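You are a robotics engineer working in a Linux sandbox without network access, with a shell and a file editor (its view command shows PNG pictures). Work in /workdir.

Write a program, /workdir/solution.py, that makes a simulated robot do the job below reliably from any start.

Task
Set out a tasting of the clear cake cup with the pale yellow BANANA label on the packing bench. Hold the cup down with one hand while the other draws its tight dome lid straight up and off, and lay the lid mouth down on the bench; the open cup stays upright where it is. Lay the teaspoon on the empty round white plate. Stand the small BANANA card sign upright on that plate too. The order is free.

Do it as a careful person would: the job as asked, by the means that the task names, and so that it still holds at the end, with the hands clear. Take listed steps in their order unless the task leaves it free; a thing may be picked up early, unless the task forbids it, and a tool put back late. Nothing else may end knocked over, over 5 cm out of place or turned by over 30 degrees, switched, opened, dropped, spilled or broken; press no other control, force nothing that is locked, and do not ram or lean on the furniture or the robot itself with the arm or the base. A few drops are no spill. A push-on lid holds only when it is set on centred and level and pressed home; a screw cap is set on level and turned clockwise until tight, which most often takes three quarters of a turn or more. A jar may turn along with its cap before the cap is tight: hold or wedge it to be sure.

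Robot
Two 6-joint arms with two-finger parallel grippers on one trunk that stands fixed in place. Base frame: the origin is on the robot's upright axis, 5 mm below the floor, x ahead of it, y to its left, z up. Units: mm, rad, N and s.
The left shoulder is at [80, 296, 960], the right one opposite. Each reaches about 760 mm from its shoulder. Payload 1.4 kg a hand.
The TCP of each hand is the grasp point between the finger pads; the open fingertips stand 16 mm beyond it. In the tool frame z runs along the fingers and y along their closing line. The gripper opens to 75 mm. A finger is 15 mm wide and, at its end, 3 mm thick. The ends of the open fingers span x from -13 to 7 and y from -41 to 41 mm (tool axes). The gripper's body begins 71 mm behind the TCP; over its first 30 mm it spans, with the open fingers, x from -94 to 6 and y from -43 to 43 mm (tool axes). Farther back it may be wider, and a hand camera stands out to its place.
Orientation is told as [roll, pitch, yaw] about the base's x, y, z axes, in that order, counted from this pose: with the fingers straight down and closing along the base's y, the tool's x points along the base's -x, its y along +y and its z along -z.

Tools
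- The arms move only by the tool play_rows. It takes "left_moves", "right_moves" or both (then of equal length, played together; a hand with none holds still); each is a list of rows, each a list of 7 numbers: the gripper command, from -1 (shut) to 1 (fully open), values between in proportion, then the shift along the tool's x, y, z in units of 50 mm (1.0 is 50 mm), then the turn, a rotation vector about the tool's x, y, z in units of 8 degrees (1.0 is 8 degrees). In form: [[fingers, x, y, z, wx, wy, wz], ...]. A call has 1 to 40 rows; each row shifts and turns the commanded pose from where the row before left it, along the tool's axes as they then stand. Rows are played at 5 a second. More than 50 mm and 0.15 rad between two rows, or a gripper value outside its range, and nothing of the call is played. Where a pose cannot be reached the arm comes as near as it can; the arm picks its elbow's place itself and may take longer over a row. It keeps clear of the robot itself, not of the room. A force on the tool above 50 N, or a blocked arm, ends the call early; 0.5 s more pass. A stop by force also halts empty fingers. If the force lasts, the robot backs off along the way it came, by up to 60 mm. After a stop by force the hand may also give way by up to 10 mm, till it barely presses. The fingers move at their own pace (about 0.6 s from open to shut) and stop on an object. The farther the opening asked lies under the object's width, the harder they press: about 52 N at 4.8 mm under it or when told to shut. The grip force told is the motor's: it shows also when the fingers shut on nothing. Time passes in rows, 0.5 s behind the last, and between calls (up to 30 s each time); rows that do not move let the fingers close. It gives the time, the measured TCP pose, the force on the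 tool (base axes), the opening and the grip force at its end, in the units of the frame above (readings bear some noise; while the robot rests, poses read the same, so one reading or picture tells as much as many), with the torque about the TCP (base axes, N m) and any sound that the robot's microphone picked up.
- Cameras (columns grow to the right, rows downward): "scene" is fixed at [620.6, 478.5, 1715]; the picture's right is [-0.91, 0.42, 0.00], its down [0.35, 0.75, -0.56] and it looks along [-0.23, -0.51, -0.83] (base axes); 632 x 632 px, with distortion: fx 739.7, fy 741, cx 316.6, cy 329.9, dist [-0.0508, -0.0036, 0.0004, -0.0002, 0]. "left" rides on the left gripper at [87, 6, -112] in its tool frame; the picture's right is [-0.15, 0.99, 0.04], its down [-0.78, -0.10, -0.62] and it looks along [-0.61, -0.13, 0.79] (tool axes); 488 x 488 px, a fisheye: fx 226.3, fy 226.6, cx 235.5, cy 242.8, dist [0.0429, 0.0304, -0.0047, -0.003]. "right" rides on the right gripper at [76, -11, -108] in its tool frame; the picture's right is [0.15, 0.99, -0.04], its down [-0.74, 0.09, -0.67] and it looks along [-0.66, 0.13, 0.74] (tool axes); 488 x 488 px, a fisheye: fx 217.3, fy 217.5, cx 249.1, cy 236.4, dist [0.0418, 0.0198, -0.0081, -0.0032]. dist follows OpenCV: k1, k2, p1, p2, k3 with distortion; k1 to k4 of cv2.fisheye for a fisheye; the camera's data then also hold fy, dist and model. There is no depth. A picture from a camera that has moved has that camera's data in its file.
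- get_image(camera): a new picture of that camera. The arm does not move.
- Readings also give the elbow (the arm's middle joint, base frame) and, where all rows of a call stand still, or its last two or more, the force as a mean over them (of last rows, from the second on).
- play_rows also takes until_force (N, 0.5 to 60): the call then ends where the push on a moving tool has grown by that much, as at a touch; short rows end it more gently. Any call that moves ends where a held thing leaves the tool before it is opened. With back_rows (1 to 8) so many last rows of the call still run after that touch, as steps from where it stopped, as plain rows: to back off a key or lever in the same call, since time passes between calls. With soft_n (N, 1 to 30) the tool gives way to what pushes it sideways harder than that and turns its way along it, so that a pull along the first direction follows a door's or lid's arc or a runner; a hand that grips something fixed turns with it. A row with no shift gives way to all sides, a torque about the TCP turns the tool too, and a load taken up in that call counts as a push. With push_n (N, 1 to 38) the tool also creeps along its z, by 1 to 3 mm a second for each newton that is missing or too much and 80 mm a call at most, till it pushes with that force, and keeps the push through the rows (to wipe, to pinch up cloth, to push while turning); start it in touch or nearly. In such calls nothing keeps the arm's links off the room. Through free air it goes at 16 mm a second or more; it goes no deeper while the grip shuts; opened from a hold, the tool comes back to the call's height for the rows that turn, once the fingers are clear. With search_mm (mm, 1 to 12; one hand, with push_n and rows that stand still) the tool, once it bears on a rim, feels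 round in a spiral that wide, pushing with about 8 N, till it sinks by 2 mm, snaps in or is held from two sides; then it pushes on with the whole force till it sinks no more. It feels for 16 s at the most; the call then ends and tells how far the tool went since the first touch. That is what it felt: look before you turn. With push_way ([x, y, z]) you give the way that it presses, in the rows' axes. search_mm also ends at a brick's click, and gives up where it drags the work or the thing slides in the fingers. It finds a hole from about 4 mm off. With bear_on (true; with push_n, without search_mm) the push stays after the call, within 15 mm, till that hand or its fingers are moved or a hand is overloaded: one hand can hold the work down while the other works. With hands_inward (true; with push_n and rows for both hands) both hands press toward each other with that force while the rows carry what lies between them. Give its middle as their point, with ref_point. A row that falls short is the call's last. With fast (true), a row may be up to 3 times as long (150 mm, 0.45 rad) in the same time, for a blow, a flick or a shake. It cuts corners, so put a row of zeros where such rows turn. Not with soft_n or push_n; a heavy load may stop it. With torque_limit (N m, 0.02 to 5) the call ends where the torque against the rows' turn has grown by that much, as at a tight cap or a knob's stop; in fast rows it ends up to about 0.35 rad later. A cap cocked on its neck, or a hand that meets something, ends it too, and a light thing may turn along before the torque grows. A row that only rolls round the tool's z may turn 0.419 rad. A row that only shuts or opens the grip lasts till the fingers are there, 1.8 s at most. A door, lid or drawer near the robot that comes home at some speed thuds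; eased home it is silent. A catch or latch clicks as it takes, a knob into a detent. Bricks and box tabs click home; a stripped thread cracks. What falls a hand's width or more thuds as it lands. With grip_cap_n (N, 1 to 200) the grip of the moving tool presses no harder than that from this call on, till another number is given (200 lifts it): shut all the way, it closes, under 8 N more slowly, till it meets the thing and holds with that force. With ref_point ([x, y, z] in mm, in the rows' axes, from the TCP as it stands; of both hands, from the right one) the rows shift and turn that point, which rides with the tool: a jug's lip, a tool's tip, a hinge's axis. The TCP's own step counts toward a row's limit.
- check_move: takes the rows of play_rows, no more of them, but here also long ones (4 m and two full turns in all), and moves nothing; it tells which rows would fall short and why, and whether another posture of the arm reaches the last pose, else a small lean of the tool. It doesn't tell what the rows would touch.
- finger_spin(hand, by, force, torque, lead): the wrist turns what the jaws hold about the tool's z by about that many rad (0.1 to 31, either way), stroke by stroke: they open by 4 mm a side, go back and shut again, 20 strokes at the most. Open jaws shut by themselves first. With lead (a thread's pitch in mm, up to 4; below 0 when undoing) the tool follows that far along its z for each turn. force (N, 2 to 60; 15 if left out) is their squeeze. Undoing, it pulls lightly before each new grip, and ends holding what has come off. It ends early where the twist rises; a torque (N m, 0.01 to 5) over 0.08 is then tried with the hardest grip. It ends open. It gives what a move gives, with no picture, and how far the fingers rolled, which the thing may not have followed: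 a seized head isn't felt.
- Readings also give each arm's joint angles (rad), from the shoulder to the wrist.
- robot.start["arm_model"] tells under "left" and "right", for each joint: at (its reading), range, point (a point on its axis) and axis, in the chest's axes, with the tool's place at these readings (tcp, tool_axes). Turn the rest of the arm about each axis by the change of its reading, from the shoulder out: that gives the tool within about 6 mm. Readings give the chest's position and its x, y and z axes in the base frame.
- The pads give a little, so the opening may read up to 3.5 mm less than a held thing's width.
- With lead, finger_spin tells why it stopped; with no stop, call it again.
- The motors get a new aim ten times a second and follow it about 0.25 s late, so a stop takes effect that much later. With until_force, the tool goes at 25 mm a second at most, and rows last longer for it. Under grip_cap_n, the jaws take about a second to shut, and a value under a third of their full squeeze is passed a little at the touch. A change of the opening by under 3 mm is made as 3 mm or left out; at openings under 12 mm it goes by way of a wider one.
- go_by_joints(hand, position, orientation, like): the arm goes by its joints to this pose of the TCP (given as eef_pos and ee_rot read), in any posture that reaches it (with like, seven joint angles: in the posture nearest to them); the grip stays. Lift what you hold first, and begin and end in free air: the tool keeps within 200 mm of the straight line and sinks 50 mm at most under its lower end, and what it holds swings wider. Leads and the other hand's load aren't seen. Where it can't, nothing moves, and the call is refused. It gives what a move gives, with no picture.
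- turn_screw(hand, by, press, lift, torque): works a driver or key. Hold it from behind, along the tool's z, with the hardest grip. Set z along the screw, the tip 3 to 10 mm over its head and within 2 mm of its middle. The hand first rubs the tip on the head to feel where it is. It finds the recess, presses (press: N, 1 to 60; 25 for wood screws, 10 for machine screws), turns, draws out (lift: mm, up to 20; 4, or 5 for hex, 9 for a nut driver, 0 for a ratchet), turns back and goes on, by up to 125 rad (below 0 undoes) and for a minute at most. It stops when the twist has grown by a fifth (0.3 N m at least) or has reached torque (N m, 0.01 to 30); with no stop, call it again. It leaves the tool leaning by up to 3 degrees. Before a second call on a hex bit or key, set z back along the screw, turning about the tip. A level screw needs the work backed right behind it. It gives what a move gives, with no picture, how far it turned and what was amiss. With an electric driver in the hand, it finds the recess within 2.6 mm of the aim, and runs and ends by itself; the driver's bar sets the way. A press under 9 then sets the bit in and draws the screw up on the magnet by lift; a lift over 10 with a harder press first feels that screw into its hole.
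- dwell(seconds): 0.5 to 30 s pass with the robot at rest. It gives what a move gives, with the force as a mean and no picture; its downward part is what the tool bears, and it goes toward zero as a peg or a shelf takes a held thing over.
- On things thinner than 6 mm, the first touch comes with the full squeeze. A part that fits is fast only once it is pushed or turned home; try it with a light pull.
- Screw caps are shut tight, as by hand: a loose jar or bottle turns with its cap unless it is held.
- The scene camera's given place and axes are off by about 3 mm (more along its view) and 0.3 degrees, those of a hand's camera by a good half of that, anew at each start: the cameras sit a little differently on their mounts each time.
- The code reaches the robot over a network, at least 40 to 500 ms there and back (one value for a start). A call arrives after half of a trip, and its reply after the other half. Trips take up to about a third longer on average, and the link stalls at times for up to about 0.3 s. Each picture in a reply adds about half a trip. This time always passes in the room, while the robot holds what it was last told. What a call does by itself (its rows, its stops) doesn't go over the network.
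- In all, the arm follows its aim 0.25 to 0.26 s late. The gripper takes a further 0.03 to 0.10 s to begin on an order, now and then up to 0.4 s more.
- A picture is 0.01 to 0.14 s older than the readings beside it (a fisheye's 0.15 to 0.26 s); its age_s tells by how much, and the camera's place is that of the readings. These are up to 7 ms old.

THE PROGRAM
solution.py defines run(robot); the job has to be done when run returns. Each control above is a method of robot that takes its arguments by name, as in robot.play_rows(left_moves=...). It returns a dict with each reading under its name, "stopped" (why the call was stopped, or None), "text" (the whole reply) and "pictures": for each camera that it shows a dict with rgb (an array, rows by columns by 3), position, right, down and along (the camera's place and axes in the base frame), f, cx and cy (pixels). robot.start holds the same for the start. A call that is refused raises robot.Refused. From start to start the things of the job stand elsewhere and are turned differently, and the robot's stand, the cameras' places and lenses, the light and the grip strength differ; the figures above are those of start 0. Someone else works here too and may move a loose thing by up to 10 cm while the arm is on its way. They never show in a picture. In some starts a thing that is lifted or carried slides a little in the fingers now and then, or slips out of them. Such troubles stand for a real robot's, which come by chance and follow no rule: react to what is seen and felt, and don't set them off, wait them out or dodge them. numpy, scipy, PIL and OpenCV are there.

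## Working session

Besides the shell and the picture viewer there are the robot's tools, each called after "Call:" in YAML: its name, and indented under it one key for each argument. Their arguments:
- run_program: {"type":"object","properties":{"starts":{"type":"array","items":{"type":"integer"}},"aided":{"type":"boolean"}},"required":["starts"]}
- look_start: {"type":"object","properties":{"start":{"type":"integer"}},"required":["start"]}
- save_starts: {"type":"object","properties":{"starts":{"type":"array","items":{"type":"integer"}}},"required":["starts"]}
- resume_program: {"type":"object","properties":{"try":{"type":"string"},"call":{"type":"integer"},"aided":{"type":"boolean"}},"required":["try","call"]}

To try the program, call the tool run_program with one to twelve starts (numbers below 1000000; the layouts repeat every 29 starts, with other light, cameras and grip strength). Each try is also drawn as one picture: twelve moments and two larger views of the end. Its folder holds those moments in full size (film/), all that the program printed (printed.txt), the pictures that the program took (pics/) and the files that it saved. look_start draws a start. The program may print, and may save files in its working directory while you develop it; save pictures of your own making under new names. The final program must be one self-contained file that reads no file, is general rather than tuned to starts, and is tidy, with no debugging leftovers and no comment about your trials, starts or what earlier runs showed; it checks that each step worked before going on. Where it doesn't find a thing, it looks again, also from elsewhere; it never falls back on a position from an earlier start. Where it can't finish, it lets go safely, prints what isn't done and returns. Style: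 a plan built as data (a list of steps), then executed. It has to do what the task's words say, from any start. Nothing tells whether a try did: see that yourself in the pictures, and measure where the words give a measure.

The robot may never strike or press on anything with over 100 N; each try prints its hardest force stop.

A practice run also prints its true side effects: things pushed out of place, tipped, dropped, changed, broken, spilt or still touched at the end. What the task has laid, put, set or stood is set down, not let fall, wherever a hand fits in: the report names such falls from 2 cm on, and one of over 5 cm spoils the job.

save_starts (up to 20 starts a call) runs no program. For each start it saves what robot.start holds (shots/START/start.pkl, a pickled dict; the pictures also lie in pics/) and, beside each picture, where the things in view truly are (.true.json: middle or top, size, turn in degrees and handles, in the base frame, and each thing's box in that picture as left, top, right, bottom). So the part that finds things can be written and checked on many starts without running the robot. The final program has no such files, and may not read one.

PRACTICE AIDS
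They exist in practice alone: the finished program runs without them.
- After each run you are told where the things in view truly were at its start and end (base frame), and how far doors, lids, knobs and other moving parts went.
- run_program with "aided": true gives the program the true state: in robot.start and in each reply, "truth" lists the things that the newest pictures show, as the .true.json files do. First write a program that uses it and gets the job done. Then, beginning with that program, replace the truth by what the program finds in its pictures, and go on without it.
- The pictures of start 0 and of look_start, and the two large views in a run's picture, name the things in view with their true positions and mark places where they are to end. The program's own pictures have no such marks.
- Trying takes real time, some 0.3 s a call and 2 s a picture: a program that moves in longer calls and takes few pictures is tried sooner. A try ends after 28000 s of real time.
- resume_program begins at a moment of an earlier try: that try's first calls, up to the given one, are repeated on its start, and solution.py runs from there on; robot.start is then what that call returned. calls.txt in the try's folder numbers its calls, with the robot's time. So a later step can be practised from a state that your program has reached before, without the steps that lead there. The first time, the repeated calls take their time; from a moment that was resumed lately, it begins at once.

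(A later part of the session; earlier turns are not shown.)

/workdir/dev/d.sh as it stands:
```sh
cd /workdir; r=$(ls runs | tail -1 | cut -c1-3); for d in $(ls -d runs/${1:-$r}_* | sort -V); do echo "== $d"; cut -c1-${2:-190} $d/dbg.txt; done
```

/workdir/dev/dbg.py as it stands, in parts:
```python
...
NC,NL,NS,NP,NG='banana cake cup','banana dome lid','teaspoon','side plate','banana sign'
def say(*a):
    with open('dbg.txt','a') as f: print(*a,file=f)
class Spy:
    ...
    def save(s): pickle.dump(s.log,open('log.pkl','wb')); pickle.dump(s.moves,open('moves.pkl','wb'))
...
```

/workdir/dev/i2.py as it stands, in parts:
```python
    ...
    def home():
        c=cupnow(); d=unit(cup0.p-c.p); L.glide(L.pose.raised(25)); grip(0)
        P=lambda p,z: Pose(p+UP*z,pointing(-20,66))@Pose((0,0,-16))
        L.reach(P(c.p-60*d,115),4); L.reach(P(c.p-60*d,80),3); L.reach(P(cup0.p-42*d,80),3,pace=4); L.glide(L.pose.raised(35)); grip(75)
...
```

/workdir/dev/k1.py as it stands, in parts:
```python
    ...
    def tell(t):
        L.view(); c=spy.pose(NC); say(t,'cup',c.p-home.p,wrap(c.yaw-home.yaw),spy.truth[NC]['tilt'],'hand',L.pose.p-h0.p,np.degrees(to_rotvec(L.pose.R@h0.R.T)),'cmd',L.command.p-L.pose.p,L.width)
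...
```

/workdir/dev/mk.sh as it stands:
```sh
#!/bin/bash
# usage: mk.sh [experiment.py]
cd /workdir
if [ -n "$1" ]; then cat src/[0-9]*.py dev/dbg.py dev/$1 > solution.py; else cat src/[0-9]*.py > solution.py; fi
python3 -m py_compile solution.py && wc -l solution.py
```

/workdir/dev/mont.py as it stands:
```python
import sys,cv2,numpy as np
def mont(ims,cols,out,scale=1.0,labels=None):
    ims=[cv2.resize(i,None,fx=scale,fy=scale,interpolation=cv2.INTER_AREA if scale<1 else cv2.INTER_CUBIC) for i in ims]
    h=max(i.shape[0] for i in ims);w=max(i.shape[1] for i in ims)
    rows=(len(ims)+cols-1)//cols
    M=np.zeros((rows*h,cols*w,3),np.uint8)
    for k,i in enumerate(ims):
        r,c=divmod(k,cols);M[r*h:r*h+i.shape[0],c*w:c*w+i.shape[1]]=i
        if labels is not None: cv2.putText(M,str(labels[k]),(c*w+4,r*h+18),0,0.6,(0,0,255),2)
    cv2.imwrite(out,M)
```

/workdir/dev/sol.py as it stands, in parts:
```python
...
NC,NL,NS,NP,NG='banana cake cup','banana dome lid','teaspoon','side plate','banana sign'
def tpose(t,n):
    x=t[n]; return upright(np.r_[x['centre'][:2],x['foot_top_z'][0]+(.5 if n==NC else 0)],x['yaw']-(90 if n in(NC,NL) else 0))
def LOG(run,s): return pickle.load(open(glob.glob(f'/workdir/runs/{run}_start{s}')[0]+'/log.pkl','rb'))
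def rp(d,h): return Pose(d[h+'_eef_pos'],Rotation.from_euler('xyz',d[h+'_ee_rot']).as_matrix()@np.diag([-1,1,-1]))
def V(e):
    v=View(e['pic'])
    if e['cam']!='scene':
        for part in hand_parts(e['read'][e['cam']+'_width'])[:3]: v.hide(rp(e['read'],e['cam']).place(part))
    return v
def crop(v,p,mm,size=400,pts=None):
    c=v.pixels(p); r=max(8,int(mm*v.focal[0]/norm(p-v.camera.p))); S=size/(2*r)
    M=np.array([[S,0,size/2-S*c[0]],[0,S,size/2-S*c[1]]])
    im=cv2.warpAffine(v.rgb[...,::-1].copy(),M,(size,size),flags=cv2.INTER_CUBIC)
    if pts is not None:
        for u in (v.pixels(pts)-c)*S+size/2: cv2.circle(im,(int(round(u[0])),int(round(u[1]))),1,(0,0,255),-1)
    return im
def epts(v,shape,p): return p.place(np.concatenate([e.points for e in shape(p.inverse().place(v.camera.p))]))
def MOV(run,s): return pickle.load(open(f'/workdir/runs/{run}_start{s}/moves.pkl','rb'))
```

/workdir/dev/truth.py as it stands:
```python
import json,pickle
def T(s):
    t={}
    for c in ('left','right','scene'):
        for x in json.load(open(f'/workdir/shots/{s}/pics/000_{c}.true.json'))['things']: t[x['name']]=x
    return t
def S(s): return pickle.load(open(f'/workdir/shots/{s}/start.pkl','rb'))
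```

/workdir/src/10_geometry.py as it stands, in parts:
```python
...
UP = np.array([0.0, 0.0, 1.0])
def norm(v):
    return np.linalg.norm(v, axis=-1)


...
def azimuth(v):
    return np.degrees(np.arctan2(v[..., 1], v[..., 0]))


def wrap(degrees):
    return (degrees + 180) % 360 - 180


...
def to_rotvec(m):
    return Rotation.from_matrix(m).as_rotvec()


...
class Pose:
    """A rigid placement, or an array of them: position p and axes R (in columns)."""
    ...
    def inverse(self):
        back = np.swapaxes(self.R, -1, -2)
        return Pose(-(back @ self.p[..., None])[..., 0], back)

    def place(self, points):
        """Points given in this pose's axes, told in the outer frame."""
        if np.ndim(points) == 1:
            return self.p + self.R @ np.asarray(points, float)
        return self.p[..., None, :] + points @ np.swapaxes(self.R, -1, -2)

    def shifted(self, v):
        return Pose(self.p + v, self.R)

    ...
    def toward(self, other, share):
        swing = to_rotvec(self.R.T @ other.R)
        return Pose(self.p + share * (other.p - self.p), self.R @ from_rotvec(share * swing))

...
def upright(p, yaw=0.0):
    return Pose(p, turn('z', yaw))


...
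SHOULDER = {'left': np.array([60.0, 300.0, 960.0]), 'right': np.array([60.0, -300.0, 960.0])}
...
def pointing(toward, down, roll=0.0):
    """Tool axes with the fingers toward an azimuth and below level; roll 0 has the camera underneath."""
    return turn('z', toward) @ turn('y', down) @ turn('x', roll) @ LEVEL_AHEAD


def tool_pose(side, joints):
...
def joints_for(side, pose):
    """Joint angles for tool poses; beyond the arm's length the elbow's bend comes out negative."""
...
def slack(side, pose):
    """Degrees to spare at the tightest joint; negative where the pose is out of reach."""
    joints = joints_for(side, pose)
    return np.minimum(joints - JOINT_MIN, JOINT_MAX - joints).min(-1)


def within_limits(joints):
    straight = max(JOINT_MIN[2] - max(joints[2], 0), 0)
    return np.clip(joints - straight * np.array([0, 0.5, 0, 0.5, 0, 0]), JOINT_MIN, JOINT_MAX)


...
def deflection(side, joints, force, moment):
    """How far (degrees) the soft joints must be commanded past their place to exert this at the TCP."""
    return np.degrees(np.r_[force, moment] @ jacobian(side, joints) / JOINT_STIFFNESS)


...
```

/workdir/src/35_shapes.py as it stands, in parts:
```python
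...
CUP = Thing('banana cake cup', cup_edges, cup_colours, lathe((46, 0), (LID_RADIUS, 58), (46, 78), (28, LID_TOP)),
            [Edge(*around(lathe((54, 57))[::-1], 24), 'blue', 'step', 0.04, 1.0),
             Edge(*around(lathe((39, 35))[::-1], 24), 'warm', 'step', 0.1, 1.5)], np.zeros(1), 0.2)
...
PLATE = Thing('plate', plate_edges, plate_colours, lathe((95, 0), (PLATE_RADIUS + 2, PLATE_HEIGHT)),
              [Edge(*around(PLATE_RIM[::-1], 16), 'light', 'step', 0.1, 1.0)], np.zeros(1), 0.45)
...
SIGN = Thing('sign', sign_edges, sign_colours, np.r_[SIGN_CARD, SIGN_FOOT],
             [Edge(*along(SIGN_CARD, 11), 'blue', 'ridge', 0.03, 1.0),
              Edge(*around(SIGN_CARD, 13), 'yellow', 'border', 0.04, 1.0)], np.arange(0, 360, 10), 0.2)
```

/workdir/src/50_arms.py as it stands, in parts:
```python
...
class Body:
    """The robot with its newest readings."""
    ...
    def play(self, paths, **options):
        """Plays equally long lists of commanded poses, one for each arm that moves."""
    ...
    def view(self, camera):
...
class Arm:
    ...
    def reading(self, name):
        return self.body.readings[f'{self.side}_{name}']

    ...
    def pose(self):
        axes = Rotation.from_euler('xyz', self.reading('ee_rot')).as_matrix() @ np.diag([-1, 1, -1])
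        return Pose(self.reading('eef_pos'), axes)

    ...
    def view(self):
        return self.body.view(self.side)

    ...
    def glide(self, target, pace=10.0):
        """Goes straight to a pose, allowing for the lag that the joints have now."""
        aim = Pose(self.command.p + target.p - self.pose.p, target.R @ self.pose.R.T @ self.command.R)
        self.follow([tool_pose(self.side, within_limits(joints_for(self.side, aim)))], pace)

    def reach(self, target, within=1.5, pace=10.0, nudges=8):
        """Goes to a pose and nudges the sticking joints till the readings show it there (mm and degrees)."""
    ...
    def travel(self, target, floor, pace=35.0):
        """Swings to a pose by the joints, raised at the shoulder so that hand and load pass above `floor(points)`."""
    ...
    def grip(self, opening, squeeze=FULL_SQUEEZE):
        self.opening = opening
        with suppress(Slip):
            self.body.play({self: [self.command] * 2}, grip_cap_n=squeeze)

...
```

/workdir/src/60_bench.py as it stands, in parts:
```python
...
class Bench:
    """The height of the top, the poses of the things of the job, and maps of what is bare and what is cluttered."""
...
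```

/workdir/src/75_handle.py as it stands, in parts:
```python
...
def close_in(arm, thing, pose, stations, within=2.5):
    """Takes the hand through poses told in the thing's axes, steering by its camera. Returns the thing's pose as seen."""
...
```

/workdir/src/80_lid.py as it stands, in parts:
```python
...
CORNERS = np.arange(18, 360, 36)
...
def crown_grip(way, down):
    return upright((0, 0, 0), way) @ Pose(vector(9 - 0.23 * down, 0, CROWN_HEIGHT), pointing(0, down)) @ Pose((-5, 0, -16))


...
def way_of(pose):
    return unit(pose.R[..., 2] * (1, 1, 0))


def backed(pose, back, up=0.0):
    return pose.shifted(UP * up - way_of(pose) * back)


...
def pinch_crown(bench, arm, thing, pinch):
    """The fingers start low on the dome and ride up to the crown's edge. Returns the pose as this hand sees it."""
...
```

```bash
cd /workdir && bash dev/d.sh
```

```text
== runs/037_start3
d 784.6387703905536 [-24.3 -17.    0. ]
  crown left 69.4 54.3
pinched cup [7. 1. 0.] 0.0 0 hand [2.3 0.4 1.1] [-3.2 -3.1 -0.6] cmd [ -8.   -0.2 -21. ] 54.3
slid cup [-16. -15.  -1.] 1.0 0 hand [-23.3 -16.7   0. ] [ 0.1 -0.4  0.1] cmd [-12.4  -2.2 -21.4] 54.3
back cup [ 8. -1.  0.] 0.0 0 hand [ 1.   0.1 -0.1] [-0.1 -0.2 -0.3] cmd [ -8.    1.8 -21.3] 54.3
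pressed cup [10. -1.  0.] 0.0 0 hand [ 2.6  0.6 -0.5] [-0.  -0.7 -0.3] cmd [ -9.6   1.3 -28.9] 54.3
open cup [ 11. -10.   0.] -3.0 0 hand [ 2.5  0.4 -3. ] [-0.1 -0.8 -0.3] cmd [ -9.5   1.5 -26.4] 75.0
away cup [ 6. -9.  0.] -6.0 0 hand [-52.6   6.6  32.4] [-0.3  3.4  0.3] cmd [-4.2  0.7 -1.8] 75.0
== runs/037_start14
d 861.1370390361803 [-86.9 -60.9   0. ]
  crown left 66.2 54.4
pinched cup [6. 0. 0.] -2.0 0 hand [ 13.  -4. -11.] [ 1.3 -0.4 -0.9] cmd [ -3.9  -1.  -16.5] 54.4
slid cup [-80. -64.   0.] -2.0 0 hand [-86.9 -62.3  -0.5] [ 0.  -0.5 -0.3] cmd [-10.   -1.8 -15.7] 54.4
back cup [ 5. -7.  0.] -3.000000000000057 0 hand [-1.7 -3.1 -0.3] [-0.1  0.  -0.8] cmd [ -1.9   6.  -16.4] 54.4
pressed cup [ 7. -6.  0.] -3.000000000000057 0 hand [-0.6 -2.5 -0.5] [-0.1 -0.5 -0.7] cmd [ -3.    5.4 -24.2] 54.4
open cup [ 7. -6.  0.] -3.000000000000057 0 hand [-1.6  0.2 -6. ] [ 0.1  0.1 -0.1] cmd [ -2.    2.7 -18.7] 74.9
away cup [ 6. -6.  0.] -3.000000000000057 0 hand [-49.9   1.5  33.9] [-0.1  2.1  0.5] cmd [-3.7  1.3  1.4] 74.9
== runs/037_start25
d 805.5271565875355 [-41.4 -29.    0. ]
  crown left 54.6 53.9
pinched cup [5. 0. 0.] 1.0 0 hand [ 3.9 -0.7  4.1] [-0.2 -3.7  0. ] cmd [ -5.6  -0.5 -22.6] 53.9
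slid cup [-33. -28.   0.] 1.0 0 hand [-39.3 -29.3   0.2] [-0.2 -0.9  0.2] cmd [-13.2  -0.3 -23.1] 53.9
back cup [ 5. -3.  0.] 0.0 0 hand [-0.1  0.  -0.6] [-0.1 -0.1 -0.3] cmd [ -4.6   4.5 -21.9] 53.9
pressed cup [ 6. -3.  0.] 0.0 0 hand [ 0.9 -0.2 -0.5] [-0.1 -0.7 -0.2] cmd [ -5.6   4.7 -30. ] 53.9
open cup [  5. -11.   0.] 0.0 0 hand [ 2.4  1.  -1.4] [-0.3 -1.2 -0.2] cmd [ -7.1   3.5 -29.1] 74.8
away cup [ 4. -9.  0.] -1.0 0 hand [-49.2  15.2  26.5] [0.5 3.2 0.7] cmd [-4.   1.6  3. ] 74.8
```

```bash
cd /workdir && for f in dev/i[1-8].py dev/h[5-9].py; do echo "$f: $(grep -o 'pointing([^)]*)' $f | sort -u | tr '\n' ' ' | cut -c1-160)"; done; python3 - <<'EOF'
import sys; sys.path.insert(0,'/workdir/dev')
from sol import *
for s in range(0,29,2):
    st=ST(s); o=[]
    for h in('left','right'):
        o.append(rp(st,h).inverse().place(np.array(st['pictures'][h]['position'])).round())
    print(s,*o)
print(TR(0)[NC],TR(0)[NL])
EOF
```

```text
dev/i1.py: pointing(0,down,0) pointing(0,down,180) 
dev/i2.py: pointing(-20,66) pointing(0,66,0) 
dev/i3.py: 
dev/i4.py: 
dev/i5.py: pointing(0,down,0) 
dev/i6.py: 
dev/i7.py: pointing(0,down,0) pointing(0,down,180) 
dev/i8.py: 
dev/h5.py: 
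dev/h6.py: pointing(0,-2,-90) 
dev/h7.py: pointing(0,dn,-90) 
dev/h8.py: pointing(0,0,90) pointing(70,-15,-90) 
dev/h9.py: pointing(0,16,-90) pointing(0,50,180) 
0 [  87.    7. -112.] [  76.  -12. -109.]
2 [  81.    8. -111.] [  80.  -12. -107.]
4 [  80.   12. -106.] [  82.  -11. -112.]
6 [  82.    9. -112.] [  84.   -5. -107.]
8 [  78.    8. -106.] [  85.   -5. -111.]
10 [  85.    7. -111.] [  80.   -8. -110.]
12 [  87.    4. -111.] [  84.  -10. -108.]
14 [  85.    6. -112.] [  80.   -9. -108.]
16 [  78.    8. -106.] [  76.   -3. -107.]
18 [  81.    5. -108.] [  82.   -7. -110.]
20 [  85.   10. -111.] [  75.   -2. -107.]
22 [  84.    4. -112.] [  76.   -8. -107.]
24 [  78.    9. -110.] [  86.   -8. -110.]
26 [  77.   13. -109.] [  75.  -11. -107.]
28 [  79.    6. -108.] [  82.   -7. -110.]
{'name': 'banana cake cup', 'centre': [512.0, 226.0, 933.0], 'size': [101.0, 96.0, 56.0], 'yaw': -97.0, 'tilt': 0, 'foot_top_z': [904.0, 961.0], 'box': [256, 462, 357, 568]} {'name': 'banana dome lid', 'centre': [512.0, 226.0, 979.0], 'size': [111.0, 111.0, 37.0], 'yaw': -97.0, 'tilt': 0, 'foot_top_z': [961.0, 998.0], 'box': [249, 460, 359, 561]}
```

View /workdir/runs/036_start14/film.png

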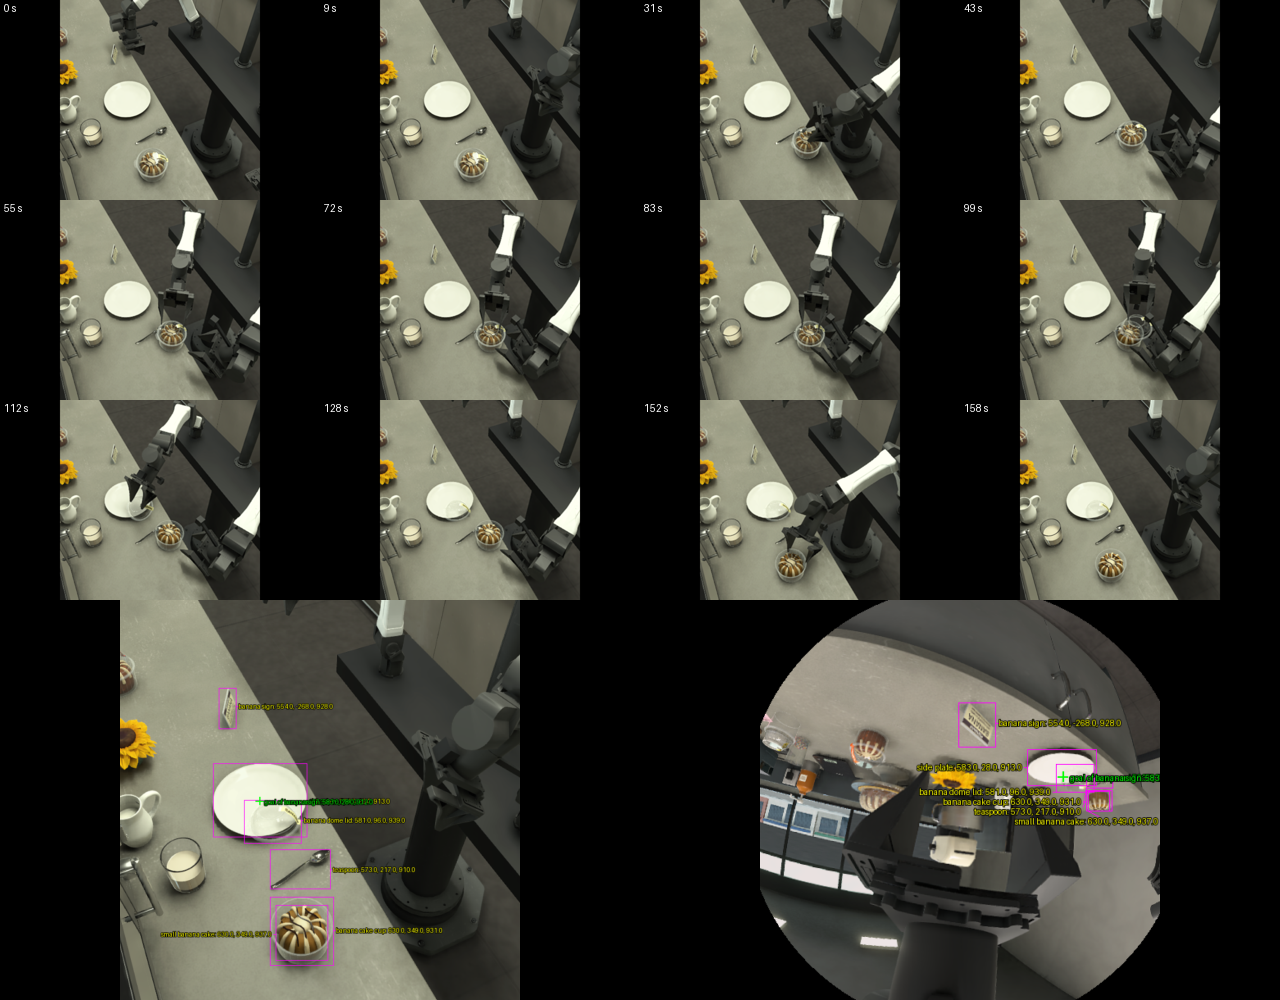

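```bash
cd /workdir && cat > dev/k2.py <<'EOF'
def wall_press(way,down,roll,z=43): return upright((0,0,0),way)@Pose((-48,0,z),pointing(0,down,roll))@Pose((3,0,-16))
def work(spy,b):
    spy.tag='first'; b.view('scene')
    bench=Bench(); bench.level=spy.pose(NP).p[2]; L,R=b.arms; home=cup=spy.pose(NC)
    bench.poses={CUP:cup,PLATE:upright(spy.pose(NP).p),SIGN:spy.pose(NG)}
    radial=cup.p-SHOULDER['right']; d=norm(radial[:2])
    roll=[r for r in(90,-90) if pointing(0,0,r)[1,0]<0][0]
    corner=CORNERS[np.argmin(abs(wrap(CORNERS+90+cup.yaw-azimuth(radial)-14)))]
    pinch=crown_grip(corner,30); hold=wall_press(corner+90,15 if d<810 else 9,roll)
    short=next(m for m in range(80) if slack('right',cup@backed(hold,m))>6)
    say('d',d,'way',azimuth(way_of(cup@hold)),'roll',roll,'short',short,slack('left',cup@pinch))
    spy.tag='station'; R.opening=0; R.travel(cup@backed(hold,short+40,45),bench.low_road)
    seen=close_in(R,CUP,cup,[backed(hold,short+40,45),backed(hold,short+25,0)])
    spy.tag='crown'; pinch_crown(bench,L,CUP,pinch)
    spy.tag='hold'; seen=close_in(R,CUP,seen,[backed(hold,short+20,0)],1.5)
    short=next(m for m in range(2,80) if slack('right',seen@backed(hold,m))>6)
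    R.reach(seen@backed(hold,short),1.5,nudges=4)
    ahead=way_of(R.pose)
    L.glide(L.pose.shifted(-ahead*short),4); R.view()
    say('hold',short,(seen@hold).inverse().place(R.pose.p),spy.pose(NC).p-home.p,spy.tell(NC),'call',spy.n); c=spy.pose(NC)
    spy.tag='draw'
    at_rest={a:joints_for(a.side,a.command) for a in b.arms}; l0,r0=L.pose,R.pose
    def exert(lean,pull,rows):
        f=pull*UP-lean*ahead
        loads={R:(lean*ahead-0.7*pull*UP,np.zeros(3)),L:(f,np.cross(-48*ahead-48*UP,f))}
        aims={a:tool_pose(a.side,within_limits(q+deflection(a.side,q,*loads[a]))) for a,q in at_rest.items()}
        with suppress(Slip): b.play({a:[a.command.toward(aim,(k+1)/rows) for k in range(rows)] for a,aim in aims.items()})
    gap=lambda:L.pose.p[2]-R.pose.p[2]
    extra,pull,b.sounds=4,0,''
    exert(extra,0,6)
    while pull<25 and extra<14 and L.pose.p[2]<l0.p[2]+25 and 'pop' not in b.sounds:
        g=gap(); exert(extra+1.0*pull,pull,2)
        if pull%2==0 or gap()>g+1.5: say('   ',extra+pull,pull,'%.1f'%(gap()-g),'L',L.pose.p-l0.p,'R',R.pose.p-r0.p,L.width,np.degrees(to_rotvec(L.pose.R@l0.R.T)))
        if gap()<g+1.5: pull+=0.5
        else: extra+=1.5
    L.view(); R.view(); say('end',b.sounds,L.width,spy.pose(NC).p-home.p,spy.tell(NC,NL),'call',spy.n)
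EOF
bash dev/mk.sh k2.py
```

```text
1241 solution.py
```

Call:
run_program:
  starts: [14,23,7]
  aided: true

```text
start 14: the program ran to its end; ended at 60 s after 51 calls; force stops 0; side effects: cup banana is still touched; cup banana/cap is still touched; picture: runs/038_start14/film.png
truly, at the start (base frame, mm): banana cake cup middle [626.0, 349.0, 931.0], turned -108.0 degrees; teaspoon middle [573.0, 223.0, 910.0], turned -176.0 degrees; side plate middle [591.0, 19.0, 913.0], turned 95.0 degrees; banana sign middle [554.0, -268.0, 928.0], turned -118.0 degrees; right bench cupboard door middle [492.0, -317.0, 513.0], turned to 0.0 degrees (shut 0.0, open 108.0); spare silk sunflower middle [812.0, -222.0, 954.0], turned 89.0 degrees; bud pot middle [809.0, -222.0, 929.0], turned 90.0 degrees; small banana cake middle [626.0, 349.0, 937.0], turned -80.0 degrees; carrot cake cup middle [774.0, -501.0, 931.0], turned -39.0 degrees; banana dome lid middle [626.0, 349.0, 978.0], turned -108.0 degrees; small carrot cake middle [774.0, -501.0, 937.0], turned -112.0 degrees; carrot dome lid middle [774.0, -501.0, 978.0], turned -39.0 degrees
truly, at the end (base frame, mm): banana cake cup middle [613.0, 317.0, 933.0], turned -108.0 degrees; teaspoon middle [573.0, 223.0, 910.0], turned -176.0 degrees; side plate middle [591.0, 19.0, 913.0], turned 95.0 degrees; banana sign middle [554.0, -268.0, 928.0], turned -118.0 degrees; banana dome lid middle [612.0, 315.0, 983.0], turned -108.0 degrees; small banana cake middle [613.0, 316.0, 940.0], turned -80.0 degrees; glass of glaze middle [777.0, 141.0, 945.0], turned 128.0 degrees; microwave door middle [897.0, 368.0, 1044.0], turned to 0.0 degrees (shut 0.0, open 100.0); microwave timer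 dial middle [868.0, 139.0, 1000.0], turned to 0.0 degrees (shut 0.0, open 300.0); microwave power dial middle [868.0, 139.0, 1097.0], turned to 180.0 degrees (shut 0.0, open 180.0); cream jug middle [827.0, -6.0, 953.0], turned -154.0 degrees
truly, parts that move: right bench cupboard door turns from 0 (shut) to 108 (open) degrees: 0 at the start, 0 to 0 on the way, 0 at the end; microwave timer dial turns from 0 (shut) to 300 (open) degrees: 0 at the start, 0 to 0 on the way, 0 at the end; microwave power dial turns from 0 (shut) to 180 (open) degrees: 180 at the start, 180 to 180 on the way, 180 at the end; microwave door turns from 0 (shut) to 100 (open) degrees: 0 at the start, 0 to 0 on the way, 0 at the end; left bench cupboard door turns from 0 (shut) to 108 (open) degrees: 0 at the start, 0 to 0 on the way, 0 at the end; microwave turntable turns from 0 (shut) to 90 (open) degrees: 0 at the start, 0 to 0 on the way, 0 at the end

start 23: the program ran to its end; ended at 58 s after 61 calls; force stops 0; side effects: spoon is still touched; cup banana was moved or tipped; picture: runs/038_start23/film.png
truly, at the start (base frame, mm): banana cake cup middle [510.0, 287.0, 927.0], turned -90.0 degrees; teaspoon middle [513.0, 144.0, 906.0], turned 143.0 degrees; side plate middle [492.0, -77.0, 909.0], turned 121.0 degrees; banana sign middle [523.0, -272.0, 924.0], turned 163.0 degrees; small banana cake middle [510.0, 287.0, 933.0], turned -62.0 degrees; banana dome lid middle [510.0, 287.0, 974.0], turned -90.0 degrees; glass of glaze middle [642.0, 93.0, 941.0], turned 146.0 degrees; left bench cupboard door middle [390.0, 172.0, 509.0], turned to 0.0 degrees (shut 0.0, open 108.0); right bench cupboard door middle [447.0, -391.0, 509.0], turned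 to 0.0 degrees (shut 0.0, open 108.0); spare silk sunflower middle [754.0, -262.0, 950.0], turned 96.0 degrees; bud pot middle [752.0, -263.0, 925.0], turned 96.0 degrees
truly, at the end (base frame, mm): banana cake cup middle [541.0, 248.0, 927.0], turned -116.0 degrees; teaspoon middle [498.0, 158.0, 906.0], turned 145.0 degrees; side plate middle [492.0, -77.0, 909.0], turned 121.0 degrees; banana sign middle [523.0, -272.0, 924.0], turned 163.0 degrees; small banana cake middle [541.0, 248.0, 933.0], turned -87.0 degrees; banana dome lid middle [541.0, 248.0, 974.0], turned -116.0 degrees; glass of glaze middle [642.0, 93.0, 941.0], turned 146.0 degrees; microwave timer dial middle [771.0, 102.0, 996.0], turned to 0.0 degrees (shut 0.0, open 300.0); microwave power dial middle [771.0, 102.0, 1093.0], turned to 180.0 degrees (shut 0.0, open 180.0); microwave door middle [775.0, 334.0, 1040.0], turned to 0.0 degrees (shut 0.0, open 100.0); cream jug middle [732.0, -90.0, 949.0], turned 170.0 degrees
truly, parts that move: left bench cupboard door turns from 0 (shut) to 108 (open) degrees: 0 at the start, 0 to 0 on the way, 0 at the end; right bench cupboard door turns from 0 (shut) to 108 (open) degrees: 0 at the start, 0 to 0 on the way, 0 at the end; microwave door turns from 0 (shut) to 100 (open) degrees: 0 at the start, 0 to 0 on the way, 0 at the end; microwave timer dial turns from 0 (shut) to 300 (open) degrees: 0 at the start, 0 to 0 on the way, 0 at the end; microwave power dial turns from 0 (shut) to 180 (open) degrees: 180 at the start, 180 to 180 on the way, 180 at the end; microwave turntable turns from 0 (shut) to 90 (open) degrees: 0 at the start, 0 to 0 on the way, 0 at the end

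start 7: the program ran to its end; ended at 79 s after 62 calls; force stops 0; side effects: cup banana was pushed out of place; the hand isn't clear of cup banana/cap; cup banana was moved or tipped; picture: runs/038_start7/film.png
truly, at the start (base frame, mm): banana cake cup middle [511.0, 146.0, 938.0], turned -79.0 degrees; teaspoon middle [409.0, 35.0, 917.0], turned 135.0 degrees; side plate middle [460.0, -155.0, 920.0], turned 89.0 degrees; banana sign middle [514.0, -306.0, 935.0], turned -132.0 degrees; banana dome lid middle [511.0, 146.0, 984.0], turned -79.0 degrees; small banana cake middle [511.0, 146.0, 944.0], turned -51.0 degrees; carrot dome lid middle [595.0, -594.0, 984.0], turned -57.0 degrees; small carrot cake middle [595.0, -594.0, 944.0], turned -130.0 degrees; carrot cake cup middle [595.0, -594.0, 938.0], turned -57.0 degrees
truly, at the end (base frame, mm): banana cake cup middle [610.0, 82.0, 938.0], turned -85.0 degrees; teaspoon middle [409.0, 35.0, 917.0], turned 135.0 degrees; side plate middle [460.0, -155.0, 920.0], turned 89.0 degrees; banana sign middle [514.0, -306.0, 935.0], turned -132.0 degrees; banana dome lid middle [610.0, 82.0, 984.0], turned -85.0 degrees; small banana cake middle [610.0, 83.0, 944.0], turned -58.0 degrees; microwave timer dial middle [738.0, -15.0, 1007.0], turned to 0.0 degrees (shut 0.0, open 300.0); glass of glaze middle [668.0, -82.0, 952.0], turned 67.0 degrees; microwave door middle [768.0, 214.0, 1051.0], turned to 0.0 degrees (shut 0.0, open 100.0); microwave power dial middle [738.0, -15.0, 1104.0], turned to 180.0 degrees (shut 0.0, open 180.0); cream jug middle [648.0, -198.0, 960.0], turned -138.0 degrees; microwave turntable middle [934.0, 204.0, 958.0], turned to 0.0 degrees (shut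 0.0, open 90.0)
truly, parts that move: microwave door turns from 0 (shut) to 100 (open) degrees: 0 at the start, 0 to 0 on the way, 0 at the end; microwave timer dial turns from 0 (shut) to 300 (open) degrees: 0 at the start, 0 to 0 on the way, 0 at the end; microwave power dial turns from 0 (shut) to 180 (open) degrees: 180 at the start, 180 to 180 on the way, 180 at the end; left bench cupboard door turns from 0 (shut) to 108 (open) degrees: 0 at the start, 0 to 0 on the way, 0 at the end; microwave turntable turns from 0 (shut) to 90 (open) degrees: 0 at the start, 0 to 0 on the way, 0 at the end
```

```bash
cd /workdir && bash dev/d.sh
```

```text
== runs/038_start7
d 634.2846364212206 way 47.0 roll -90 short 0 58.098864490402036
  crown left 44.5 44.5
  crown left 45.5 45.5
  crown left 45.2 45.2
  crown left 45.2 45.2
SETBACK the fingers find no hold on the lid
== runs/038_start14
d 861.1370390361803 way 54.0 roll -90 short 27 43.44598752338669
  crown left 69.1 54.4
hold 38 [ -1.1   5.7 -36.9] [ -8. -23.  -1.] cup [618.0, 326.0, 933.0] y-108.0 t2 call 33
    4 0 -0.2 L [-4.  -8.9 -1.3] R [-0.2  0.8  0.8] 54.4 [-1.3  1.  -0.8]
    6.0 2.0 0.8 L [-4.1 -9.8 -1.1] R [-1.   1.4 -0.5] 54.4 [-1.4  0.9 -0.7]
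    8.0 4.0 1.2 L [ -4.7 -10.6  -0.7] R [-1.   1.5 -1.4] 54.4 [-1.4  1.  -0.8]
    10.0 6.0 0.0 L [ -5.2 -11.4  -0.5] R [-1.4  1.7 -1.9] 54.4 [-1.4  1.1 -1. ]
   ! 49 None [('heard', 'pop')]
    11.0 7.0 4.7 L [ -5.6 -13.1   3.9] R [-1.7  1.7 -2.6] 54.4 [-1.9  1.1 -1.2]
end pop 54.4 [-13. -32.  -1.] cup [613.0, 317.0, 933.0] y-108.0 t3 | lid [612.0, 315.0, 983.0] y-108.0 t1 call 51
== runs/038_start23
d 739.6411291971262 way 72.0 roll -90 short 0 50.92959879482913
  crown left 54.7 53.8
hold 2 [-0.1  1.7 -1.2] [ 1. -2.  0.] cup [511.0, 285.0, 927.0] y-90.0 t0 call 36
    4 0 0.1 L [-1.  -3.3 -0.2] R [-3.5  4.3  2.5] 53.8 [-0.5 -0.1 -0.6]
    6.0 2.0 0.6 L [-0.8 -3.8  0.1] R [-3.8  4.7  1.6] 53.8 [-0.7 -0.3 -0.7]
    8.0 4.0 1.5 L [-0.9 -4.6  0.5] R [-4.3  4.8  0.1] 53.8 [-0.8 -0.2 -0.7]
    9.5 4.0 0.1 L [-1.  -5.1  0.6] R [-4.4  5.1  0.1] 53.8 [-0.8 -0.2 -0.8]
    11.5 6.0 0.9 L [-1.  -6.1  1.1] R [-5.2  5.4 -0.9] 53.8 [-1.  -0.3 -0.9]
    12.0 6.5 1.9 L [-1.  -6.8  1. ] R [-6.   4.9 -2.9] 53.8 [-1.  -0.3 -0.9]
    15.0 8.0 0.7 L [-1.4 -7.9  1.4] R [-6.5  5.4 -3.6] 53.8 [-1.1 -0.1 -1.2]
    16.0 9.0 2.4 L [-1.4 -8.3  1.9] R [-6.8  5.5 -5.7] 53.8 [-1.2 -0.2 -1.2]
   ! 59 stopped in row 2 (left hand): the held thing left the tool; the commanded pose is now the measured one [('stopped in row 2 (left hand)', 'the held thing left the tool; the commanded 
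    17.5 9.0 52.2 L [-24.2 -88.1  31.3] R [-39.4  27.8 -28.5] 44.8 [-14.5   0.4 -15.9]
end  44.8 [ 31. -39.   0.] cup [541.0, 248.0, 927.0] y-116.0 t0 | lid [541.0, 248.0, 974.0] y-116.0 t0 call 61
```

```bash
cd /workdir && cat dev/pics.py dev/trk.py; python3 - <<'EOF'
import sys; sys.path.insert(0,'/workdir/dev')
from sol import *
ims=[]
for s in (7,23,14):
  for e in LOG('038',s):
    if e['tag'] in('crown','hold','station') and 'tracks' in e:
        n,a,r=e['tracks'][-1]; c=tpose(e['truth'],NC); r=Pose(*r); v=V(e)
        print(s,e['n'],e['cam'],r.p-c.p,'%.1f %.1f'%(wrap(r.yaw-c.yaw),r.tilt),c.p)
        if s==7 and len(ims)<6: ims.append(crop(v,r.p+UP*50,110,420,epts(v,cup_edges,r)))
cv2.imwrite('dev/z.png',np.vstack([np.hstack(ims[:3]),np.hstack(ims[3:6])]))
EOF
```

```text
exec(open('/workdir/dev/sol.py').read())
# pics.py run starts tagsubstr [slice] [scale] [cols]
run,starts,tag=sys.argv[1:4]; sl=eval('np.s_['+(sys.argv[4] if len(sys.argv)>4 else ':')+']'); sc=float(sys.argv[5]) if len(sys.argv)>5 else .7
ims=[];lab=[]
for s in starts.split(','):
    for e in [e for e in LOG(run,s) if tag in e['tag']][sl]:
        ims.append(cv2.resize(e['pic']['rgb'][...,::-1],(488,488),interpolation=cv2.INTER_AREA)); lab.append(f"{s} {e['n']} {e['tag']}")
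mont(ims,int(sys.argv[6]) if len(sys.argv)>6 else 5,'/workdir/dev/z.png',sc,lab)
exec(open('/workdir/dev/sol.py').read())
run,starts,tag=sys.argv[1:4]; sl=eval('np.s_['+(sys.argv[4] if len(sys.argv)>4 else ':')+']'); size=int(sys.argv[5]) if len(sys.argv)>5 else 380
TH={t.name:(t,n) for t,n in ((CUP,NC),(PLATE,NP),(SPOON,NS),(SIGN,NG))}
ims=[];lab=[]
for s in starts.split(','):
    th,N=CUP,NC; p=None
    for e in [e for e in LOG(run,s) if tag in e['tag']][sl]:
        v=V(e); mark='-'
        for name,prior,res in e.get('tracks',[])[-1:]:
            th,N=TH[name]; p=Pose(*(res or prior)); mark='' if res else 'LOST'
        T=tpose(e['truth'],N); p=p or T; f=th.fit(v,p,4)
        if mark=='-': p=f.pose
        if e['cam']!='scene':
            rel=p.inverse()@rp(e['read'],e['cam']); a=azimuth(rel.R[:,2]); rel=upright((0,0,0),-a)@rel
            print(s,e['n'],mark,'q%.2f'%f.quality,'d',p.p-T.p,np.degrees(to_rotvec(p.R@T.R.T)),'| az %.0f'%a,'tip',rel.place((7 if 'hold' in tag else -3,0,16)),'dn %.0f'%(-np.degrees(np.arcsin(rel.R[2,2]))),'T',T.p[:2],T.yaw.round(),e['truth'][N]['tilt'])
        ims.append(crop(v,p.place(th.solid.mean(0)),105,size,epts(v,th.shape,p)[::2])); lab.append(f"{s} {e['n']} {mark}")
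mont(ims,int(sys.argv[6]) if len(sys.argv)>6 else 5,'/workdir/dev/z.png',1,lab)
7 8 right [-5.9  0.3  1.8] 0.4 3.5 [511.  146.  909.5]
7 10 right [-1.7 -1.3  0.7] -0.5 4.7 [511.  146.  909.5]
7 13 left [ 4.9  9.5 -5.2] 0.4 5.6 [511.  146.  909.5]
7 16 left [ 5.8  8.1 -5.1] 0.9 3.9 [511.  146.  909.5]
7 24 left [ 5.4  8.5 -5.4] 9.7 3.7 [535.  129.  909.5]
7 42 left [ 5.   8.9 -5.8] 4.3 3.7 [561.  110.  909.5]
7 52 left [ 5.9  7.8 -3.7] 8.3 3.5 [584.   98.  909.5]
23 10 right [ 2.5 -4.2  5.3] -0.5 1.1 [510.  287.  899.5]
23 13 right [ 1.7 -2.2  5.6] -0.6 2.0 [510.  287.  899.5]
23 16 left [-2.  -1.5 -8. ] -0.4 3.5 [510.  287.  899.5]
23 19 left [ 1.9 -1.4 -6.7] 0.0 1.7 [510.  287.  899.5]
23 31 right [2.2 0.6 3.8] -0.9 1.4 [511.  285.  899.5]
14 10 right [ 4.7 -3.8  4.1] -0.9 1.0 [626.  349.  903.5]
14 12 right [5.2 1.5 4.2] -0.8 1.3 [626.  349.  903.5]
14 15 left [ -3.   -0.5 -14.3] -0.4 3.6 [626.  349.  903.5]
14 18 left [ -0.4  -4.6 -12.7] -0.3 3.1 [626.  349.  903.5]
14 29 right [4.6 4.5 1.1] -0.3 2.5 [631.  347.  903.5]
```

View /workdir/dev/z.png

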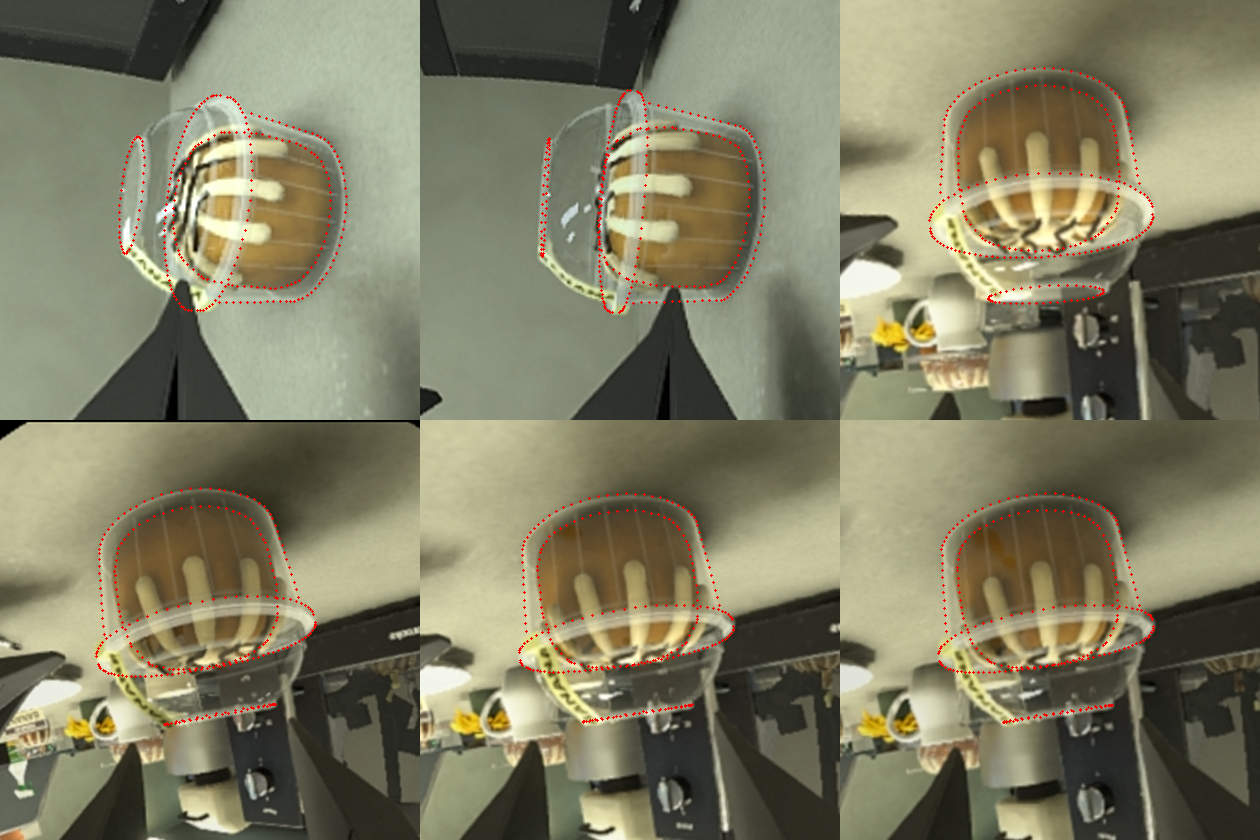

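```bash
cd /workdir && python3 - <<'EOF'
import sys; sys.path.insert(0,'/workdir/dev')
from sol import *
for s,n0 in ((7,16),(23,19),(14,18)):
    log=LOG('038',s); mv=MOV('038',s); ns=[e['n'] for e in log]; idx=[n for n in range(1,200) if n not in ns]
    r=Pose(*[e for e in log if e['n']==n0][0]['tracks'][-1][2])
    for n,(k,d) in zip(idx,mv):
        if n0-2<n<n0+9 and 'left_moves' in k:
            rel=r.inverse()@rp(d,'left'); a=azimuth(rel.R[:,2]); rel=upright((0,0,0),-a)@rel
            print(s,n,'az %.0f'%a,rel.place((5,0,16)),'dn %.0f'%(-np.degrees(np.arcsin(rel.R[2,2]))),d['left_width'],d['left_grip_force'],k.get('grip_cap_n'),d['left_wrist_force'])
EOF
```

```text
7 15 az 126 [ -5.4  -4.7 100.9] dn 30 75.0 0.0 None [-0.5, 0.2, 1.8]
7 17 az 127 [ 1.6 -0.1 85. ] dn 30 75.0 0.0 None [-2.9, 0.2, 0.6]
7 18 az 127 [ 5.7  1.3 89.1] dn 29 44.5 0.2 3 [1.0, -0.6, 2.0]
7 19 az 127 [ 7.   1.8 86.6] dn 29 44.5 0.0 None [-1.4, -0.5, 2.3]
7 20 az 127 [ 7.   1.7 86.6] dn 29 44.5 0.0 200.0 [-0.1, 0.4, 2.4]
7 21 az 127 [ 6.5  1.9 83.4] dn 29 75.0 0.1 200.0 [-0.4, 0.5, 2.0]
7 22 az 125 [-5.6 -3.9 79.6] dn 33 75.0 0.0 None [3.4, -0.9, -1.3]
7 23 az 126 [-3.5 -1.6 98.9] dn 30 75.0 0.0 None [3.4, -0.5, -0.3]
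23 18 az 162 [-3.8 -3.4 99. ] dn 32 74.9 0.2 None [-5.3, 0.5, -2.1]
23 20 az 162 [ 6.5  1.2 92.2] dn 29 74.9 0.1 None [0.0, -0.4, 2.2]
23 21 az 162 [ 3.  -0.3 83.6] dn 30 74.9 0.0 None [-0.2, -1.1, 1.0]
23 22 az 162 [ 2.8 -0.2 83.7] dn 30 74.9 0.2 None [0.7, -0.9, -0.4]
23 23 az 162 [ 2.8 -0.7 83.9] dn 30 74.9 0.1 None [5.5, 1.0, 0.8]
23 24 az 162 [ 2.4 -0.2 83.8] dn 30 74.9 0.0 None [1.5, 0.2, -1.1]
23 25 az 162 [ 2.1 -0.6 84.5] dn 30 74.9 0.1 None [1.7, -0.5, -1.9]
23 26 az 162 [ 4.3 -0.2 92.1] dn 29 54.7 4.2 3 [0.3, 0.1, 0.5]
23 27 az 162 [ 5.7 -0.4 91.9] dn 28 54.7 4.3 None [3.1, 0.4, 2.0]
14 17 az 163 [-6.2 -1.  97. ] dn 30 74.9 0.1 None [0.3, 0.6, 1.0]
14 19 az 162 [ 2.3  1.9 86.7] dn 30 74.9 0.1 None [-3.1, -0.4, 2.0]
14 20 az 162 [ 3.2  2.1 87.8] dn 30 74.9 0.0 None [2.4, 1.4, 1.8]
14 21 az 162 [ 2.8  1.1 86.2] dn 30 74.9 0.1 None [4.1, 1.6, 1.7]
14 22 az 162 [ 2.  -0.3 85.4] dn 30 74.9 0.0 None [1.0, 1.1, 0.9]
14 23 az 162 [ 3.1 -0.  86.5] dn 30 69.5 5.9 3 [-2.1, -1.5, 0.2]
14 24 az 162 [ 4.9  0.2 86.4] dn 29 69.1 5.3 None [4.4, 3.3, 4.2]
14 25 az 162 [ 7.3  1.8 94.2] dn 28 54.4 52.6 200.0 [3.2, 1.2, 3.6]
```

```bash
cd /workdir && python3 - <<'EOF'
import sys; sys.path.insert(0,'/workdir/dev')
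from sol import *
ims=[]
for run,s,n0 in (('038',7,16),('038',23,19),('038',14,18)):
    e=[e for e in LOG(run,s) if e['n']==n0][0]; r=Pose(*e['tracks'][-1][2]); v=V(e); h=rp(e['read'],'left')
    v.rgb=(255*(v.rgb/255.)**.6).astype(np.uint8)
    f=np.array([(x,y,z) for y in(-37.5,37.5) for x,z in ((7,16),(2,16),(-3,16),(-8,16),(-13,16),(7,6),(7,-4),(7,-14))])
    ims.append(crop(v,r.p+UP*92,62,620,np.r_[epts(v,cup_edges,r),h.place(f)])[110:510])
cv2.imwrite('dev/z.png',np.vstack(ims))
EOF
```

```text
(no output)
```

View /workdir/dev/z.png

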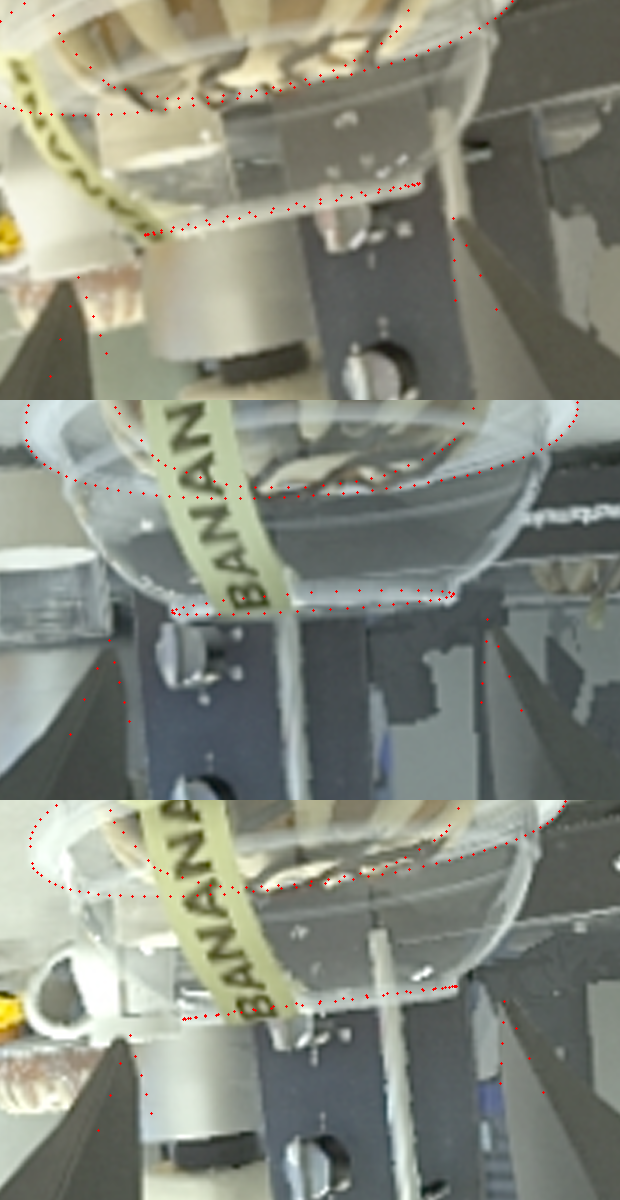

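```bash
cd /workdir && cat > dev/k3.py <<'EOF'
def run(robot):
    spy=Spy(robot); b=Body(spy); L=b.left
    L.view(); c0=spy.pose(NC); h0=L.pose; W=upright((0,0,0),azimuth(way_of(h0))).R
    def tell(t):
        L.view(); c=spy.pose(NC); say(t,L.width,L.reading('grip_force'),'cup',(c.p-c0.p)@W,wrap(c.yaw-c0.yaw),spy.truth[NC]['tilt'],'hand',(L.pose.p-h0.p)@W)
    for w in (71,67,63,59,55,51,47):
        L.grip(w,3); tell(w)
    spy.save()
EOF
bash dev/mk.sh k3.py; sed -n 15,20p runs/038_start7/calls.txt | cut -c1-150
```

```text
1213 solution.py
15 19.9 s play_rows
16 20.2 s get_image
17 21.6 s play_rows
18 24.6 s play_rows
19 25.8 s play_rows
20 26.9 s play_rows
```

Call:
resume_program:
  try: "038_start7"
  call: 17
  aided: true

```text
start 7: the program ran to its end; ended at 34 s after 15 calls; force stops 0; side effects: cup banana/cap is still touched; picture: runs/039_start7/film.png
truly, at the start (base frame, mm): banana cake cup middle [511.0, 146.0, 938.0], turned -79.0 degrees; teaspoon middle [409.0, 35.0, 917.0], turned 135.0 degrees; side plate middle [460.0, -155.0, 920.0], turned 89.0 degrees; banana sign middle [514.0, -306.0, 935.0], turned -132.0 degrees; banana dome lid middle [511.0, 146.0, 984.0], turned -79.0 degrees; small banana cake middle [511.0, 146.0, 944.0], turned -51.0 degrees; carrot dome lid middle [595.0, -594.0, 984.0], turned -57.0 degrees; small carrot cake middle [595.0, -594.0, 944.0], turned -130.0 degrees; carrot cake cup middle [595.0, -594.0, 938.0], turned -57.0 degrees
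truly, at the end (base frame, mm): banana cake cup middle [531.0, 132.0, 938.0], turned -88.0 degrees; teaspoon middle [409.0, 35.0, 917.0], turned 135.0 degrees; side plate middle [460.0, -155.0, 920.0], turned 89.0 degrees; banana sign middle [514.0, -306.0, 935.0], turned -132.0 degrees; banana dome lid middle [531.0, 132.0, 984.0], turned -88.0 degrees; small banana cake middle [530.0, 132.0, 944.0], turned -59.0 degrees; microwave door middle [768.0, 214.0, 1051.0], turned to 0.0 degrees (shut 0.0, open 100.0); glass of glaze middle [668.0, -82.0, 952.0], turned 67.0 degrees; microwave timer dial middle [738.0, -15.0, 1007.0], turned to 0.0 degrees (shut 0.0, open 300.0); microwave power dial middle [738.0, -15.0, 1104.0], turned to 180.0 degrees (shut 0.0, open 180.0); cream jug middle [648.0, -198.0, 960.0], turned -138.0 degrees; microwave turntable middle [934.0, 204.0, 958.0], turned to 0.0 degrees (shut 0.0, open 90.0)
truly, parts that move: microwave door turns from 0 (shut) to 100 (open) degrees: 0 at the start, 0 to 0 on the way, 0 at the end; microwave timer dial turns from 0 (shut) to 300 (open) degrees: 0 at the start, 0 to 0 on the way, 0 at the end; microwave power dial turns from 0 (shut) to 180 (open) degrees: 180 at the start, 180 to 180 on the way, 180 at the end; left bench cupboard door turns from 0 (shut) to 108 (open) degrees: 0 at the start, 0 to 0 on the way, 0 at the end; microwave turntable turns from 0 (shut) to 90 (open) degrees: 0 at the start, 0 to 0 on the way, 0 at the end
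```

```bash
cd /workdir && bash dev/d.sh
```

```text
== runs/039_start7
71 71.0 0.0 cup [ 1.4 -0.1  0. ] -1.0 0 hand [ 1.4 -0.1  1.5]
67 67.0 0.1 cup [2.2 0.5 0. ] -1.0 0 hand [2.1 0.6 3. ]
63 61.2 0.3 cup [13.2  4.4  0. ] -8.0 0 hand [3.2 1.3 4. ]
59 57.2 0.0 cup [13.7  2.2  0. ] -7.0 0 hand [3.1 1.5 4. ]
55 53.5 0.7 cup [16.5  1.9  0. ] -6.0 0 hand [3.3 1.7 4.3]
51 49.5 0.9 cup [20.1  2.3  0. ] -7.0 0 hand [4.1 1.8 4.9]
47 45.5 0.6 cup [23.7  2.6  0. ] -8.0 0 hand [4.1 0.9 4.3]
```

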